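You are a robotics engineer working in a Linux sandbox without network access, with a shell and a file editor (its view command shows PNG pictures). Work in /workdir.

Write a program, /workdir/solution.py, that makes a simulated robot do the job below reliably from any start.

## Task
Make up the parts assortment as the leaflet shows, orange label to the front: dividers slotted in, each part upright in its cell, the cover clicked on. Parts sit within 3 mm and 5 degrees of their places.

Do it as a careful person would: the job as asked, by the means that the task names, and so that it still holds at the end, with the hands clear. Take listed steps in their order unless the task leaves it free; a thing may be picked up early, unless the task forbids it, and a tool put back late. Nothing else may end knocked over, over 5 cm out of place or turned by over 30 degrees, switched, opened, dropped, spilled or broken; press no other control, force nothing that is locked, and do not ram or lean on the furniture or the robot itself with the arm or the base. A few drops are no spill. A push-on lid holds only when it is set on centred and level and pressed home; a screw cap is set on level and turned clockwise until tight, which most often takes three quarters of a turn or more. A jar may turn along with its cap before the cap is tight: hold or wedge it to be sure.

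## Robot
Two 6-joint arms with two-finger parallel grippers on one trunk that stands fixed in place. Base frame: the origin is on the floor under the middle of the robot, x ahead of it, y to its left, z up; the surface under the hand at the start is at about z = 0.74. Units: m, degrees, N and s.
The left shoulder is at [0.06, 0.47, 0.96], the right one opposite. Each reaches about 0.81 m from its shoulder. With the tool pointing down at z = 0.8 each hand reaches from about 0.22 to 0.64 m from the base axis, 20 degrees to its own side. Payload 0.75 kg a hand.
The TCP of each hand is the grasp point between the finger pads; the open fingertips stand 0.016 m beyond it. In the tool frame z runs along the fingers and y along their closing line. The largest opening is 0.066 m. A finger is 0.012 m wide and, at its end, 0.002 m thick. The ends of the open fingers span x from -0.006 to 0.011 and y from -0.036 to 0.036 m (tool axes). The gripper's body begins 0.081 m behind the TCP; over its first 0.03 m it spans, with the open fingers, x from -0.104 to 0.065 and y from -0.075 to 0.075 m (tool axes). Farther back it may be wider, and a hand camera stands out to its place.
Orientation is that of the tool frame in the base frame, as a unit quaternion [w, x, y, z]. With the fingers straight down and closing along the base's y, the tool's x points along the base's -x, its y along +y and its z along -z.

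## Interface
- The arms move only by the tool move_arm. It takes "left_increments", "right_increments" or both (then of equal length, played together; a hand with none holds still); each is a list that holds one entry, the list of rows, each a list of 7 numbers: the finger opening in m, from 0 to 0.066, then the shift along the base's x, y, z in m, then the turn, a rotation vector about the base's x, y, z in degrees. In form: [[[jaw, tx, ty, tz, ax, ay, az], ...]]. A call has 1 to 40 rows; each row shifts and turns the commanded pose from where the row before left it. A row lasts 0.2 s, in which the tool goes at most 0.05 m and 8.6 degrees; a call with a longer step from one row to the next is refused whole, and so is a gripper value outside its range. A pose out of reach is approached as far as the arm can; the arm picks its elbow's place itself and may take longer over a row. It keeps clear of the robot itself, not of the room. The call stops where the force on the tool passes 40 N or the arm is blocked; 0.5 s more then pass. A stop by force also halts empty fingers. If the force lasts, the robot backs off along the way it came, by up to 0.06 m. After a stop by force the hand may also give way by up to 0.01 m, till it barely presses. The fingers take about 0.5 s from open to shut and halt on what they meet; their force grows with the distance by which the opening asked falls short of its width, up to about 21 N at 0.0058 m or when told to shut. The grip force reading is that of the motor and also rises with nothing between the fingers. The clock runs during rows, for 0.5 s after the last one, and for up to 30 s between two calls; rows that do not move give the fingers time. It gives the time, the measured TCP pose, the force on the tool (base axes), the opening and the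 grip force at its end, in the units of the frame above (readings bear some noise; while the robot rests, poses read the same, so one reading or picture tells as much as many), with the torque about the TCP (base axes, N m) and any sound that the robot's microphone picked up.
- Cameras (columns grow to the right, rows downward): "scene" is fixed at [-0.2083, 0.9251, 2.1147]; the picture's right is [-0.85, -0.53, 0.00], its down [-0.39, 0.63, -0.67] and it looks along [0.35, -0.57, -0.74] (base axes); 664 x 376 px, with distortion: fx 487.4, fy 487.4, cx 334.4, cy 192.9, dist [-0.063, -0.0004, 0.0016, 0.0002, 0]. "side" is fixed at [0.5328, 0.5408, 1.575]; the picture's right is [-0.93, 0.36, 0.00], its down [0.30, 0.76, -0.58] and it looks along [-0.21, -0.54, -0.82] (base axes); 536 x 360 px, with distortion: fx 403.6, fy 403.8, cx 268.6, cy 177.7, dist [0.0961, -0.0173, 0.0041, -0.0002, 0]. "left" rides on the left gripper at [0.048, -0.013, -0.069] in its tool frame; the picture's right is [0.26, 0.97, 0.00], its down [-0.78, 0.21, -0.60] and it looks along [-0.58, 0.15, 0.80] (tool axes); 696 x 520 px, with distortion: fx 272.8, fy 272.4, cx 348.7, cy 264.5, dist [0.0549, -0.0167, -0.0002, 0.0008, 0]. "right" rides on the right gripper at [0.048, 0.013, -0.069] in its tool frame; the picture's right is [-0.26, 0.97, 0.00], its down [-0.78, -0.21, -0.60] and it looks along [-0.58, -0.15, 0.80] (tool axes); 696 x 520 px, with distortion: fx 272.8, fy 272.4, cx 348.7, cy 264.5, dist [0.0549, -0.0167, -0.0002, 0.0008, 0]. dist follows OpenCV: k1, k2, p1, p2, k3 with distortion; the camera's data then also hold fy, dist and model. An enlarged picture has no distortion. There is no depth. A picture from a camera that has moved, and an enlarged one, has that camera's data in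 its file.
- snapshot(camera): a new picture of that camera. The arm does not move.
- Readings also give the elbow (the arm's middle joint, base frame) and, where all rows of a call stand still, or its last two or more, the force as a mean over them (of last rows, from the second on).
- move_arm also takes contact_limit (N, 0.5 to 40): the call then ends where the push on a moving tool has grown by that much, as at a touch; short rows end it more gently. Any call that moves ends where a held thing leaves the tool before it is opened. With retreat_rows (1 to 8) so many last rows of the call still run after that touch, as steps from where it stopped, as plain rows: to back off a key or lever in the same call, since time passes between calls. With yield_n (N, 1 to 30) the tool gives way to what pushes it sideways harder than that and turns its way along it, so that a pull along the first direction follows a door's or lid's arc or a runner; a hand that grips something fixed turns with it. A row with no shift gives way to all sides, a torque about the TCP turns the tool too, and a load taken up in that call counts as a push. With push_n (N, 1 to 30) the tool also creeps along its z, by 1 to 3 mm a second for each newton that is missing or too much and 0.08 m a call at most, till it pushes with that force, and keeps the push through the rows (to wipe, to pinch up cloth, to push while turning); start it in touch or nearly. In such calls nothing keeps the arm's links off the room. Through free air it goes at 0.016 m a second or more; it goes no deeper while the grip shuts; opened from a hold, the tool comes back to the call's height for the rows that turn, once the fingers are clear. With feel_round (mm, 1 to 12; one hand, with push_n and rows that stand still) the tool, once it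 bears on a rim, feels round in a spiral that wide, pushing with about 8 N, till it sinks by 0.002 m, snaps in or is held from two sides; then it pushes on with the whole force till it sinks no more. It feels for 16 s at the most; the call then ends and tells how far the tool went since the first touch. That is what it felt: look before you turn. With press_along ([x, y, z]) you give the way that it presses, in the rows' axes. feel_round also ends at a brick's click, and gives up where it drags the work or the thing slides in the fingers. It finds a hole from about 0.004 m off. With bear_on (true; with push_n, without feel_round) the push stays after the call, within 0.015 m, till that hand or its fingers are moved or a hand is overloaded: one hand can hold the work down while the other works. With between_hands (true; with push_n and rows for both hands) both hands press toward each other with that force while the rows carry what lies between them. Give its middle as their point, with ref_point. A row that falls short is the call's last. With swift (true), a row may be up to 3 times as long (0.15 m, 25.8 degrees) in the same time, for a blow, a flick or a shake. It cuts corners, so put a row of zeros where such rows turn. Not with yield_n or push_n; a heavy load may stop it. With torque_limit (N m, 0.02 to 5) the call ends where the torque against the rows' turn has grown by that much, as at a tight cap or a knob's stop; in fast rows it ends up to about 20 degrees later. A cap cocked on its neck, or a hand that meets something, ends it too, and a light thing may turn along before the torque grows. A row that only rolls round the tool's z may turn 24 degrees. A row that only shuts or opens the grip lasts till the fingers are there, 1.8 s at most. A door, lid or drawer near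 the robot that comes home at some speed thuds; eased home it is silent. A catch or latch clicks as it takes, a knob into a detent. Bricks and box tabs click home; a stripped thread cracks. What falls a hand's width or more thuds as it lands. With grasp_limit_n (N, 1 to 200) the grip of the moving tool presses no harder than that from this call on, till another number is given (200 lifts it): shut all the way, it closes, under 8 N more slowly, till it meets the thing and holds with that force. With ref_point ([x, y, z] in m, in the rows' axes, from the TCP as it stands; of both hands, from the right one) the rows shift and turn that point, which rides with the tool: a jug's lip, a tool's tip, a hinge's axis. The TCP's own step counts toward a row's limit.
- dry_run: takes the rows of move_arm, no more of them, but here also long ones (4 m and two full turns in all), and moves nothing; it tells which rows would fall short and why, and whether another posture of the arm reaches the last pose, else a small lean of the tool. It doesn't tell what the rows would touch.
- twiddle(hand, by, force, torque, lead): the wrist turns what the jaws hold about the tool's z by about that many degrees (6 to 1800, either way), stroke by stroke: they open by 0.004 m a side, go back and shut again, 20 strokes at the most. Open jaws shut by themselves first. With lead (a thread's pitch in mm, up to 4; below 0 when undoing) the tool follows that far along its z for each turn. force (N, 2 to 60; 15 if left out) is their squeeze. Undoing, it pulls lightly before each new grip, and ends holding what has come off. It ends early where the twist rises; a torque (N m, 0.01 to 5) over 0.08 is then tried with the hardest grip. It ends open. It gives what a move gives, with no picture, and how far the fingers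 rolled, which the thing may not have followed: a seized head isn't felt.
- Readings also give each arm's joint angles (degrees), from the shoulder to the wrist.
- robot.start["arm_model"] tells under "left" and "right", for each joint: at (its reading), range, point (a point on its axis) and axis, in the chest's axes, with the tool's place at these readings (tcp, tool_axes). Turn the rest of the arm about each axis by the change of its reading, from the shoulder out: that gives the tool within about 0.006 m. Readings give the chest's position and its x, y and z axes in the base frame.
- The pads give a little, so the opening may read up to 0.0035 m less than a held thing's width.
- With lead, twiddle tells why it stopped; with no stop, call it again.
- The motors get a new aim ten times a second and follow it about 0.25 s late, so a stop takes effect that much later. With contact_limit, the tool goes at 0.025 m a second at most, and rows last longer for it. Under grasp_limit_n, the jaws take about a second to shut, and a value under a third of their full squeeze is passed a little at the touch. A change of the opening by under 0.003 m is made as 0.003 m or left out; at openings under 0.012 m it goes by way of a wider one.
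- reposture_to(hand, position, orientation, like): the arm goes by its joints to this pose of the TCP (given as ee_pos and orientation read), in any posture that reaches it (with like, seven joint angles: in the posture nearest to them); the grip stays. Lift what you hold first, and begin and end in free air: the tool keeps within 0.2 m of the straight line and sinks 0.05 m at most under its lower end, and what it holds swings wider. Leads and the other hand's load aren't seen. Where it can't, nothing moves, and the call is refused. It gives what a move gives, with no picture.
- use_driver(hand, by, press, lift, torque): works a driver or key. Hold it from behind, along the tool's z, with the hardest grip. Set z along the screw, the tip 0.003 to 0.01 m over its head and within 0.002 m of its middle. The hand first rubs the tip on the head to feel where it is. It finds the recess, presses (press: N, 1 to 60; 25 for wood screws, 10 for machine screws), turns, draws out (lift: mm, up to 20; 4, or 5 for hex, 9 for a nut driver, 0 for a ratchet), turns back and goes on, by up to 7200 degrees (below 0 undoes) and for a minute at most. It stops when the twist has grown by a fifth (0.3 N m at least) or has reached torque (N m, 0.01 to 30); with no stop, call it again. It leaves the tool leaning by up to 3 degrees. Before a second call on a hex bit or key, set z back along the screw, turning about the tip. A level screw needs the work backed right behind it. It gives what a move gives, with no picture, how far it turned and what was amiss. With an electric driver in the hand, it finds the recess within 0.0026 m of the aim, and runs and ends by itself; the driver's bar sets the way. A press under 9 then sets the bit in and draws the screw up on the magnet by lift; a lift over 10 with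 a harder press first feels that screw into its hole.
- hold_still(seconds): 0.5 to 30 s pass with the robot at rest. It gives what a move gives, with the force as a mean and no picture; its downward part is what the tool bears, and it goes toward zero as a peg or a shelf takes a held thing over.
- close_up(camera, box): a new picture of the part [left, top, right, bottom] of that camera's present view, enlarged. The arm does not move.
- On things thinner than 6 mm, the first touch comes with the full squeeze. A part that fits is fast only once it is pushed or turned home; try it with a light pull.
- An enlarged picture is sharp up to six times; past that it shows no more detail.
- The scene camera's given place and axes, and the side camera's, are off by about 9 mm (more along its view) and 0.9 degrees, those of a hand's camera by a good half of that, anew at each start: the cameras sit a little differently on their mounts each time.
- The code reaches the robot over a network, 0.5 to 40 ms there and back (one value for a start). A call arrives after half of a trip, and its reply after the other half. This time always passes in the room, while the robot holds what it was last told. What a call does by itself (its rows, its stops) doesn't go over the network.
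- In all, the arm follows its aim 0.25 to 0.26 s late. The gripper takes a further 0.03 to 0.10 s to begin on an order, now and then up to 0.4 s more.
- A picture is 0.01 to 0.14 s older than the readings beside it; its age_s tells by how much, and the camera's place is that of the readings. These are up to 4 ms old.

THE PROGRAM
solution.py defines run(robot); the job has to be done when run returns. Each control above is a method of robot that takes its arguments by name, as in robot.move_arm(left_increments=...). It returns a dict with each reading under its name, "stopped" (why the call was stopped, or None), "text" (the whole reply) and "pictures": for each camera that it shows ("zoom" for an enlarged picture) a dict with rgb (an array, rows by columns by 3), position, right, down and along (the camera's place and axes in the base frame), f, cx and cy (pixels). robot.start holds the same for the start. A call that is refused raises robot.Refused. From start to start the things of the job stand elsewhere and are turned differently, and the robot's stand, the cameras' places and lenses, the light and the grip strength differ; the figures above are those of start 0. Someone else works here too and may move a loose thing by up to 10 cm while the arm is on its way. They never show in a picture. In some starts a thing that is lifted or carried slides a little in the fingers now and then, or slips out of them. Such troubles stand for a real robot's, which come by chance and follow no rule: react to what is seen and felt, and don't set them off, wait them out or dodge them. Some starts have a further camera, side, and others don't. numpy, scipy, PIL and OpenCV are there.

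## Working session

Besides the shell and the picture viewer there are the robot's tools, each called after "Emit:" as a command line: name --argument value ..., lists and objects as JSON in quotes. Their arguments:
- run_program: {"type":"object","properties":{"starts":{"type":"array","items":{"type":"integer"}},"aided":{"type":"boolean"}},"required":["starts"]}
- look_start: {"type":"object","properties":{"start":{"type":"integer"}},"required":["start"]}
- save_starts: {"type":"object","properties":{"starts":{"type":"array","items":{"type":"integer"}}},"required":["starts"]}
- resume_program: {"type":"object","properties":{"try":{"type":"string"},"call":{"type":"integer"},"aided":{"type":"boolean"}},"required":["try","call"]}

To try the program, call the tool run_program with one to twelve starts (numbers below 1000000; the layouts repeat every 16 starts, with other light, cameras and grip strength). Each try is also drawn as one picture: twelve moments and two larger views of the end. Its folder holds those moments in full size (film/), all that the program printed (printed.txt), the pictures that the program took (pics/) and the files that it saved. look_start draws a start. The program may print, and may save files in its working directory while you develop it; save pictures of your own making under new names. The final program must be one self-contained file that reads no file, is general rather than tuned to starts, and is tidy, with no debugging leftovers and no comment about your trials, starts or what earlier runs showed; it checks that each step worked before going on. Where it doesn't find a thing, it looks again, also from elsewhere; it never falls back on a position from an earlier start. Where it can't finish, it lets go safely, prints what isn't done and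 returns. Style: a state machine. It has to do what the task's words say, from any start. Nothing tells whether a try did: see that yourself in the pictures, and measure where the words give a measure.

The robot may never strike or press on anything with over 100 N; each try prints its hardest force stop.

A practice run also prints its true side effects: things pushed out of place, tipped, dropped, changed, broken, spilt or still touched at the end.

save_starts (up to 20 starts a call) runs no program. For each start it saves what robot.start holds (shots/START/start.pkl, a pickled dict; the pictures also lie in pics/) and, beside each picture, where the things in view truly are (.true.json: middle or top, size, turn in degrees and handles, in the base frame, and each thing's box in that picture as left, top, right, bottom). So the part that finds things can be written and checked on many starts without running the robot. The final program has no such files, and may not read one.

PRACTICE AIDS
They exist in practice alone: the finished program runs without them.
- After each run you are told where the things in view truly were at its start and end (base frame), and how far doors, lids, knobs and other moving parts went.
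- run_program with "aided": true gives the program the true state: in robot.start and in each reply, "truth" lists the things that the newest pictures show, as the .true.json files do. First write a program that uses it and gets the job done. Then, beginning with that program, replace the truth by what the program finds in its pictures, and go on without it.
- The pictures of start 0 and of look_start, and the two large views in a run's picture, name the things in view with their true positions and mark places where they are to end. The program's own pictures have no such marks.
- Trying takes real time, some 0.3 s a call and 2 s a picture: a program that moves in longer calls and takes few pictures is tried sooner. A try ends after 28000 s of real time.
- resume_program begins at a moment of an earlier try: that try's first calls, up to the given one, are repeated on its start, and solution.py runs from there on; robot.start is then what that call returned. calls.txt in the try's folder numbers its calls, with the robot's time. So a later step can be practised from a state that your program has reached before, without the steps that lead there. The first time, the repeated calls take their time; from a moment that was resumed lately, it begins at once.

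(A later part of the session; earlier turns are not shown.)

```bash
cd /workdir; cat src/10_geometry.py src/20_models.py src/30_vision.py; cat vt.py; cat build.sh
```

```text
"""Makes up the parts assortment: case, dividers, nine parts, cover.

Every thing is modelled as a few coloured convex solids. The hand cameras measure poses by fitting the
edges of these models, which also corrects the arms' own readings. A state machine works through the
leaflet's steps and looks at the result of each one before it goes on.
Units are metres and degrees; the solids are written in millimetres.
"""
import itertools

import cv2
import numpy as np
from scipy import ndimage
from scipy.spatial import ConvexHull
from scipy.spatial.transform import Rotation

TABLE_Z = 0.74
UP = np.array([0.0, 0.0, 1.0])


# ---------------------------------------------------------------------------------------------- poses

def pose(position=(0, 0, 0), rotation=None):
    T = np.eye(4)
    T[:3, 3] = position
    if rotation is not None:
        T[:3, :3] = rotation
    return T


def turn(axis, degrees):
    """Rotation matrix about the axis 0, 1 or 2."""
    c, s = np.cos(np.radians(degrees)), np.sin(np.radians(degrees))
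    i, j = (axis + 1) % 3, (axis + 2) % 3
    R = np.eye(3)
    R[i, i], R[i, j], R[j, i], R[j, j] = c, -s, s, c
    return R


def inverse(T):
    return pose(-T[:3, :3].T @ T[:3, 3], T[:3, :3].T)


def apply(T, points):
    return np.asarray(points) @ T[:3, :3].T + T[:3, 3]


def rotation_vector(R):
    return Rotation.from_matrix(R).as_rotvec(degrees=True)


def rotation_matrix(vector):
    return Rotation.from_rotvec(vector, degrees=True).as_matrix()


def wrap(angle, period=360.0):
    return (angle + period / 2) % period - period / 2


def yaw_of(T):
    return np.degrees(np.arctan2(T[1, 0] - T[0, 1], T[0, 0] + T[1, 1]))


def tilt_of(T):
    return np.degrees(np.arccos(np.clip(T[2, 2], -1, 1)))


def standing(x, y, yaw=0.0, z=TABLE_Z):
    return pose((x, y, z), turn(2, yaw))


def shifted(T, offset):
    return pose(offset) @ T


def lifted(T, height):
    return shifted(T, height * UP)


def moved(T, twist):
    """T shifted by twist[:3] and turned about its own origin by twist[3:] (radians), in outer axes."""
    return pose(T[:3, 3] + twist[:3], rotation_matrix(np.degrees(twist[3:])) @ T[:3, :3])


def twist_between(A, B):
    return np.r_[B[:3, 3] - A[:3, 3], np.radians(rotation_vector(B[:3, :3] @ A[:3, :3].T))]


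def blend(A, B, share):
    return moved(A, share * twist_between(A, B))


def unit(v):
    return v / np.maximum(np.linalg.norm(v, axis=-1, keepdims=True), 1e-12)


# --------------------------------------------------------------------------------------------- solids

def block(x0, x1, y0, y1, z0, z1):
    return np.array(list(itertools.product((x0, x1), (y0, y1), (z0, z1))), float)


def prism(outline, half_thickness):
    """An outline in x and z, drawn out along y."""
    return np.array([(x, y, z) for x, z in outline for y in (-half_thickness, half_thickness)], float)


def lathe(*profile, sides=24, at=(0, 0)):
    """A convex solid of revolution through the (radius, height) pairs."""
    a = np.arange(sides) * 2 * np.pi / sides
    return np.array([(at[0] + r * np.cos(t), at[1] + r * np.sin(t), z) for r, z in profile for t in a])


def disc(radius, z0, z1, **options):
    return lathe((radius, z0), (radius, z1), **options)


class Shape:
    """Coloured convex solids, with their faces and edges."""

    def __init__(self, solids):
        points, planes, edges, faces, self.first, self.solid = [], [], [], [], [], []
        for number, (corners, _) in enumerate(solids):
            hull = ConvexHull(corners)
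            same = np.abs(hull.equations[:, None] - hull.equations).max(axis=2) < 1e-5
            kept, face = np.unique(same.argmax(axis=1), return_inverse=True)
            for i, triangle in enumerate(hull.simplices):
                for k, j in enumerate(hull.neighbors[i]):
                    if i < j and face[i] != face[j]:
                        edges.append(np.delete(triangle, k) + len(points))
                        faces.append((face[i] + len(planes), face[j] + len(planes)))
            self.first.append(len(planes))
            self.solid += [number] * len(kept)
            planes += list(hull.equations[kept])
            points += list(corners)
        self.points = np.array(points) / 1000
        self.normals, self.offsets = np.array(planes)[:, :3], np.array(planes)[:, 3] / 1000
        self.edges, self.faces, self.solid = np.array(edges), np.array(faces), np.array(self.solid)
        self.crease = np.sum(self.normals[self.faces[:, 0]] * self.normals[self.faces[:, 1]], axis=1) < 0.8
        self.colours = np.array([colour for _, colour in solids], float)
        self.low, self.high = self.points.min(axis=0), self.points.max(axis=0)
        self.middle = (self.low + self.high) / 2
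        self.radius = np.linalg.norm(self.points - self.middle, axis=1).max()

    def cast(self, origin, rays):
        """Distance to the first face that each unit ray meets (inf for none), and that face."""
        depth, face = np.full(len(rays), np.inf), np.zeros(len(rays), int)
        towards = self.middle - origin
        near = np.flatnonzero(towards @ towards - (rays @ towards) ** 2 < self.radius ** 2)
        if len(near):
            slope = (rays[near] @ self.normals.T).astype(np.float32)
            slope[slope == 0] = 1e-9
            t = -(self.normals @ origin + self.offsets).astype(np.float32) / slope
            entries = np.where(slope < 0, t, -np.inf)
            enter = np.maximum.reduceat(entries, self.first, axis=1)
            leave = np.minimum.reduceat(np.where(slope > 0, t, np.inf), self.first, axis=1)
            enter[(enter > leave) | (enter < 0)] = np.inf
            depth[near] = enter.min(axis=1)
            face[near] = np.where(self.solid == enter.argmin(axis=1)[:, None], entries, -np.inf).argmax(axis=1)
        return depth, face

    def clearance(self, points):
        """A lower bound of each point's distance from the solids, below zero inside."""
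        return np.maximum.reduceat(points @ self.normals.T + self.offsets, self.first, axis=1).min(axis=1)

    def edge_points(self, eye, spacing):
        """Points and directions along the creases and outlines that face the eye."""
        front = (self.normals @ eye + self.offsets > 0)[self.faces]
        edges = self.edges[(front[:, 0] != front[:, 1]) | (self.crease & front[:, 0])]
        start, span = self.points[edges[:, 0]], self.points[edges[:, 1]] - self.points[edges[:, 0]]
        ends = np.cumsum(np.linalg.norm(span, axis=1))
        marks = np.arange(spacing / 2, ends[-1], spacing)
        which = np.searchsorted(ends, marks)
        share = 1 - (ends[which] - marks) / np.linalg.norm(span[which], axis=1)
        self.sampled = edges[which], share
        return start[which] + share[:, None] * span[which], unit(span[which])


# --------------------------------------------------------------------------------------------- models
TABLE_BLUE = (100, 130, 170)
GREY = (190, 190, 182)
LABEL_ORANGE = (230, 110, 40)
CP = dict(ox=88.2, oy=82.2, ledge=14.0, wx=83.0, wy=77.0, ix=81.0, iy=75.0, top=24.0, floor=4.0, sx=27.5, sy=25.5,
          rib=4.0, slot=2.0, ribw=5.6, cham=4.0, chz=21.0, lab=45.0)


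def case_solids(p):
    solids = [(block(-p['ix'], p['ix'], -p['iy'], p['iy'], 0, p['floor']), GREY),
              (block(-p['lab'], p['lab'], -p['oy'] - 0.5, -p['oy'], 1, p['ledge'] - 0.5), LABEL_ORANGE)]
    for quarter in range(4):
        a, b = ('x', 'y') if quarter % 2 == 0 else ('y', 'x')
        inner = p['i' + b]
        pieces = [block(-p['o' + a], p['o' + a], p['w' + b], p['o' + b], 0, p['ledge']),
                  block(-p['w' + a], p['w' + a], inner, p['w' + b], 0, p['top'])]
        for slot, side in itertools.product((-p['s' + a], p['s' + a]), (-1, 1)):
            rib = [(p['slot'], p['floor']), (p['slot'], p['chz']), (p['cham'], p['top']), (p['ribw'], p['top']), (p['ribw'], p['floor'])]
            pieces.append(prism([(slot + side * x, z) for x, z in rib], p['rib'] / 2) + (0, inner - p['rib'] / 2, 0))
        solids += [(piece @ turn(2, 90 * quarter).T, GREY) for piece in pieces]
    return solids


# --------------------------------------------------------------------------------------------- vision

def opponent(rgb):
    """Log brightness and two log colour ratios: differences of these ignore exposure and colour cast."""
    mix = np.float32([[0.25, 0.25, 0.25], [0.7, 0, -0.7], [-0.5, 1, -0.5]])
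    return np.log(np.asarray(rgb, np.float32) + 20) @ mix.T


def trace(bodies, eye, rays):
    """Depth, expected colour and body number (-1: the table) along rays from the eye."""
    depth = np.where(rays[:, 2] < -1e-3, (TABLE_Z - eye[2]) / np.minimum(rays[:, 2], -1e-3), 9.0)
    colour, owner = np.tile(np.float64(TABLE_BLUE), (len(rays), 1)), np.full(len(rays), -1)
    for number, (shape, T) in enumerate(bodies):
        distance, face = shape.cast(apply(inverse(T), eye), rays @ T[:3, :3])
        hit = distance < np.where(owner < 0, np.inf, depth)
        light = 0.5 + 0.5 * np.clip(shape.normals[face[hit]] @ T[2, :3], 0, 1)
        depth[hit], owner[hit] = distance[hit], number
        colour[hit] = shape.colours[shape.solid[face[hit]]] * light[:, None]
    return depth, colour, owner


class View:
    """A picture without distortion and the pose of its camera (x right, y down, z along)."""

    def __init__(self, picture, camera=None):
        self.focal = np.array([picture["f"], picture.get("fy", picture["f"])], float)
        self.centre = np.array([picture["cx"], picture["cy"]], float)
        self.rgb = np.ascontiguousarray(picture["rgb"])
        if picture.get("dist") is not None:
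            K = np.array([[self.focal[0], 0, self.centre[0]], [0, self.focal[1], self.centre[1]], [0, 0, 1]])
            self.rgb = cv2.undistort(self.rgb, K, np.array(picture["dist"], float))
        axes = np.array([picture["right"], picture["down"], picture["along"]], float).T
        self.camera = pose(picture["position"], Rotation.from_matrix(axes).as_matrix()) if camera is None else camera
        self.size = np.array(self.rgb.shape[1::-1])
        self.tones = opponent(cv2.GaussianBlur(self.rgb.astype(np.float32), (0, 0), 0.8))

    @property
    def eye(self):
        return self.camera[:3, 3]

    def pixels(self, points):
        local = apply(inverse(self.camera), points)
        return local[..., :2] / np.maximum(local[..., 2:], 1e-4) * self.focal + self.centre

    def rays(self, pixels):
        flat = (np.asarray(pixels, float) - self.centre) / self.focal
        return unit(np.concatenate([flat, np.ones_like(flat[..., :1])], axis=-1) @ self.camera[:3, :3].T)

    def on_plane(self, pixels, z):
        rays = self.rays(pixels)
        return self.eye + rays * (z - self.eye[2]) / np.minimum(rays[..., 2:], -1e-3)

    def shows(self, pixels, border=4):
        return np.all((pixels >= border) & (pixels < self.size - border), axis=-1)

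    def sample(self, pixels, image=None):
        """Interpolated values at an array (rows, columns, 2) of pixels."""
        image = self.tones if image is None else image
        return cv2.remap(image, pixels.astype(np.float32), None, cv2.INTER_LINEAR, borderMode=cv2.BORDER_REPLICATE)


class Outline:
    """The edges of a shape that a view should show, with the colour step expected across each."""

    def __init__(self, view, shape, T, others, count):
        eye = apply(inverse(T), view.eye)
        scale = view.focal[0] / np.linalg.norm(eye - shape.middle)
        local, along = shape.edge_points(eye, 5 / scale)
        points = apply(T, local)
        pixels = view.pixels(points)
        index = np.flatnonzero(view.shows(pixels))
        index = index[np.linspace(0, len(index) - 1, min(len(index), 3 * count)).astype(int)]
        points, pixels = points[index], pixels[index]
        tangent = unit(view.pixels(points + 1e-4 * along[index] @ T[:3, :3].T) - pixels)
        normal = tangent[:, ::-1] * (1, -1)
        rays = view.rays(np.concatenate([pixels + 0.7 * normal, pixels - 0.7 * normal]))
        depth, colour, owner = (a.reshape(2, len(index), *a.shape[1:])
                                for a in trace([(shape, T)] + others, view.eye, rays))
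        step = opponent(colour[0]) - opponent(colour[1])
        reach = np.linalg.norm(points - view.eye, axis=1)
        front = np.where(depth[0] < depth[1], owner[0], owner[1])
        keep = np.flatnonzero((np.abs(depth - reach).min(axis=0) < 0.0006 + 3 / scale) & (front <= 0)
                              & (depth.min(axis=0) > reach - 0.0006 - 3 / scale)
                              & (np.linalg.norm(step, axis=1) > 0.12))
        self.view, self.T, self.index = view, T, index[keep]
        self.points, self.pixels, self.normal, self.step = points[keep], pixels[keep], normal[keep], unit(step[keep])

    def jacobian(self):
        """Pixels that each point moves across its edge for a unit twist of the shape."""
        axes = self.view.camera[:3, :3]
        local = (self.points - self.view.eye) @ axes
        gain = self.normal * self.view.focal / local[:, 2:]
        push = np.c_[gain, -np.sum(gain * local[:, :2], axis=1) / local[:, 2]] @ axes.T
        return np.c_[push, np.cross(self.points - self.T[:3, 3], push)]

    def candidates(self, reach):
        """Offsets and strengths of the best matching edges within reach pixels of each point."""
        offsets = np.arange(-reach - 2, reach + 3)
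        line = self.pixels[:, None] + offsets[:, None] * self.normal[:, None]
        aside = 1.5 * (self.normal[:, ::-1] * (1, -1))[:, None]
        profile = sum(self.view.sample(line + k * aside) for k in (-1, 0, 1)) / 3
        slope = (profile[:, 2:] - profile[:, :-2]) / 2
        match = np.einsum("ijk,ik->ij", slope, self.step)
        left, middle, right = match[:, :-2], match[:, 1:-1], match[:, 2:]
        likeness = middle / (np.linalg.norm(slope[:, 1:-1], axis=2) + 1e-6)
        strength = np.tanh((middle / 0.03) ** 2) * np.clip(2 * likeness, 0, 1) * (middle > left) * (middle >= right)
        place = offsets[2:-2] + np.clip(0.5 * (left - right) / np.minimum(left - 2 * middle + right, -1e-9), -1, 1)
        best = np.argsort(-strength * (1 + 0.2 * np.tanh(middle / 0.1)), axis=1)[:, :2 + reach // 12]
        return np.take_along_axis(place, best, 1), np.take_along_axis(strength, best, 1)

    def best_shifts(self, reach, most):
        """The shifts in the picture, within reach pixels, at which the outline as a whole matches best."""
        stride = max(2.0, reach / 22)
        smooth = cv2.GaussianBlur(self.view.tones, (0, 0), 0.8 * stride)
        slopes = np.dstack([np.gradient(smooth, axis=1), np.gradient(smooth, axis=0)]) * stride
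        steps = np.arange(-reach, reach + 1e-6, stride)
        shifts = np.stack(np.meshgrid(steps, steps), axis=-1)
        few = slice(None, None, max(1, len(self.pixels) // 150))
        where = np.rint(self.pixels[few, None] + shifts.reshape(-1, 2)).astype(int)
        inside = self.view.shows(where, 0)
        where *= inside[..., None]
        wanted = (self.normal[few, :, None] * self.step[few, None]).reshape(-1, 6).astype(np.float32)
        match = np.einsum("ijk,ik->ij", slopes[where[..., 1], where[..., 0]], wanted)
        score = (np.tanh(match / 0.08) * inside).mean(axis=0).reshape(shifts.shape[:2])
        peaks = score == ndimage.maximum_filter(score, 5)
        order = np.argsort(-score[peaks])[:most]
        return shifts[peaks][order][score[peaks][order] >= 0.6 * score.max()]


class Fit:
    """The pose of a shape that best explains the edges in views taken from one place.

    The guess may be wrong by a twist of covariance `spread`. `score` is the share of the expected edges
    that were found, `weight` the inverse covariance of the measured pose.
    """

    def __init__(self, views, shape, guess, spread, others=(), enough=0.75):
        self.views, self.shape, self.guess, self.others = views, shape, guess, list(others)
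        self.root = np.linalg.cholesky(spread + 1e-10 * np.eye(6))
        self.random = np.random.default_rng(0)
        self.T, self.score, self.weight, self.points = guess, 0.0, np.zeros((6, 6)), 0
        for start, reach in self.starts(spread):
            T, score, weight, points = self.refine(start, reach)
            if score > self.score:
                self.T, self.score, self.weight, self.points = T, score, weight, points
            if score > enough:
                break

    def starts(self, spread):
        """Poses to refine, with how many pixels their edges may be off: the guess, shifted to its best matches."""
        outline = Outline(self.views[0], self.shape, self.guess, self.others, 200)
        if len(outline.points) < 15:
            return []
        view, middle, J = outline.view, outline.points.mean(axis=0), outline.jacobian()
        motion = np.c_[np.eye(3), -np.cross(np.eye(3), middle - self.guess[:3, 3])]
        gain = (view.pixels(middle + 1e-4 * np.eye(3)) - view.pixels(middle)).T / 1e-4 @ motion
        scatter = gain @ spread @ gain.T
        far = min(2.5 * np.sqrt(np.linalg.eigvalsh(scatter)[-1]), 0.45 * view.size[1])
        follow = spread @ gain.T @ np.linalg.inv(scatter + np.eye(2))
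        rest = spread if far < 12 else spread - follow @ gain @ spread
        reach = int(np.clip(3.5 * np.sqrt(np.sum(J @ rest * J) / len(J)), 10, 48))
        if far < 12:
            return [(self.guess, reach)]
        starts = []
        for shift in outline.best_shifts(far, 3):
            T = self.guess
            for _ in range(3):
                seen = view.pixels(apply(T @ inverse(self.guess), middle)) - view.pixels(middle)
                T = moved(T, follow @ (shift - seen))
            starts.append((T, reach))
        return starts

    def refine(self, T, reach):
        for stage in [r for r in (reach, reach * 2 // 3, reach // 3) if r > 7] + [7, 4]:
            outlines = [Outline(view, self.shape, T, self.others, 200 if stage > 7 else 500) for view in self.views]
            outlines = [outline for outline in outlines if len(outline.points)]
            if sum(len(outline.points) for outline in outlines) < 15:
                return T, 0.0, None, 0
            jacobian = np.concatenate([outline.jacobian() for outline in outlines])
            place, strength = map(np.concatenate, zip(*(outline.candidates(stage) for outline in outlines)))
            twist, found = self.align(T, jacobian, place, strength, stage)
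            T = moved(T, twist)
        return T, found.mean(), min(1.0, 60 / len(found)) * (jacobian.T * found) @ jacobian, len(found)

    def align(self, T, jacobian, place, strength, reach):
        """The twist that puts most points on a candidate edge, annealed from many random beginnings."""
        J, tries = jacobian @ self.root, 1 if reach <= 4 else 2 * reach
        so_far = np.linalg.solve(self.root, twist_between(self.guess, T))
        scatter = np.linalg.inv(J.T @ J / len(J) / (0.25 * reach) ** 2 + np.eye(6))
        u = self.random.standard_normal((tries, 6)) @ np.linalg.cholesky(scatter).T
        u[0] = 0
        finest = max(0.8, reach / 20)
        products = (J[:, :, None] * J[:, None]).reshape(-1, 36)
        for width in np.geomspace(0.3 * reach, finest, 8):
            miss = (place - (u @ J.T)[..., None]).astype(np.float32)
            pull = strength * np.exp(-0.5 * (miss / np.float32(width)) ** 2)
            pull *= strength.max(axis=1)[:, None] / (pull.sum(axis=2, keepdims=True) + 0.1)
            trust = min(1.0, 60 / len(J)) / max(width / 2, 1.0) ** 2
            normal = trust * (pull.sum(axis=2) @ products).reshape(-1, 6, 6) + np.eye(6)
            u = u + np.linalg.solve(normal, (trust * (pull * miss).sum(axis=2) @ J - u - so_far)[..., None])[..., 0]
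        found = (strength * np.exp(-0.5 * ((place - (u @ J.T)[..., None]) / (2 * finest)) ** 2)).max(axis=2)
        best = np.argmax(found.mean(axis=1) - 0.004 * np.sum((u + so_far) ** 2, axis=1))
        return self.root @ u[best], found[best]
from main import *
import pickle,time,glob,sys
np.set_printoptions(precision=3,suppress=True,linewidth=170)
def load(f): return pickle.load(open(f if f.endswith('.pkl') else f+'.pkl','rb'))
def spread_of(view,T,cam_deg=3,cam_mm=6,xy_mm=0,yaw=0,tilt=0):
    B=np.zeros((6,12)); lever=T[:3,3]-view.eye
    for k in range(3):
        e=np.eye(3)[k]; B[:,k]=np.r_[np.cross(e,lever),e]*np.radians(cam_deg); B[k,3+k]=cam_mm/1000
    B[0,6]=B[1,7]=xy_mm/1000; B[5,8]=np.radians(yaw); B[3,9]=B[4,10]=np.radians(tilt)
    return B@B.T
def draw(view,shape,T,others=(),img=None,col=None):
    o=Outline(view,shape,T,list(others),1500); im=view.rgb[:,:,::-1].copy() if img is None else img
    if len(o.points)==0: return im
    pl,st=o.candidates(4); ok=(st*np.exp(-.5*(pl/1.5)**2)).max(1)
    for p,k in zip(o.pixels,ok): cv2.circle(im,(int(round(p[0]*16)),int(round(p[1]*16))),12,col or ((0,255,0) if k>0.5 else (0,0,255)),-1,cv2.LINE_AA,4)
    return im
def tile(ims,cols,name,sc=1):
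    ims=[cv2.resize(np.pad(i,((0,max(0,520-i.shape[0])),(0,max(0,696-i.shape[1])),(0,0)))[:520,:696],None,fx=sc,fy=sc,interpolation=cv2.INTER_AREA) for i in ims]
    while len(ims)%cols: ims.append(ims[0]*0)
    cv2.imwrite(name,np.vstack([np.hstack(ims[i:i+cols]) for i in range(0,len(ims),cols)]))
def calibrate(builder,P,free,groups,iters=8,reach0=8,prior=3.0,verbose=True):
    """groups: list of dict(views,T,spread,others). Jointly refines poses and the parameters in free."""
    P=dict(P); P0=dict(P)
    for it in range(iters):
        S=Shape(builder(P)); dV=[]
        for k in free:
            Q=dict(P); Q[k]+=0.01; dV.append((np.concatenate([c for c,_ in builder(Q)])/1000-S.points)/0.01)
        dV=np.array(dV); n=len(free); H=np.zeros((n+6*len(groups),)*2); b=np.zeros(len(H)); sc=[]
        H[:n,:n]+=np.eye(n)/prior**2; b[:n]+=np.array([P0[k]-P[k] for k in free])/prior**2
        reach=max(4,int(reach0*(1-it/iters*1.3)))
        for gi,g in enumerate(groups):
            sl=np.r_[np.arange(n),n+6*gi+np.arange(6)]; tot=[]
            W=np.linalg.inv(g['spread']+1e-10*np.eye(6)); H[np.ix_(sl[n:],sl[n:])]+=W; g.setdefault('T0',g['T']); b[sl[n:]]+=W@twist_between(g['T'],g['T0'])
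            for v in g['views']:
                o=Outline(v,S,g['T'],g.get('others',[]),600)
                if len(o.points)<5: continue
                e,sh=S.sampled; e,sh=e[o.index],sh[o.index]
                Jp=o.jacobian(); dP=(dV[:,e[:,0]]*(1-sh)[:,None]+dV[:,e[:,1]]*sh[:,None])@g['T'][:3,:3].T
                J=np.c_[np.einsum('kij,ij->ik',dP,Jp[:,:3]),Jp]
                r=int(reach*max(1,v.focal[0]/600)); pl,st=o.candidates(r); w=st*np.exp(-.5*(pl/(0.35*r))**2); k=w.argmax(1); i=np.arange(len(k)); w=w[i,k]; d=pl[i,k]
                H[np.ix_(sl,sl)]+=0.2*(J.T*w)@J; b[sl]+=0.2*J.T@(w*d); tot.append(w)
            sc.append(np.concatenate(tot).mean())
        x=np.linalg.solve(H,b)
        for k,dx in zip(free,x): P[k]+=dx
        for gi,g in enumerate(groups): g['T']=moved(g['T'],x[n+6*gi:n+6*gi+6])
    sd=np.sqrt(np.diag(np.linalg.inv(H)))
    if verbose: print(' '.join(f'{k}={P[k]:.2f}({s:.2f})' for k,s in zip(free,sd))); print('scores',np.round(sc,2))
    return P
def views_of(prefix):
    fs=sorted(glob.glob(prefix+'_z*.pkl')); vs=[View(load(f)) for f in fs]
    for v in vs: v.camera=vs[0].camera
    return vs
#!/bin/sh
cd /workdir; cat src/*.py > main.py
```

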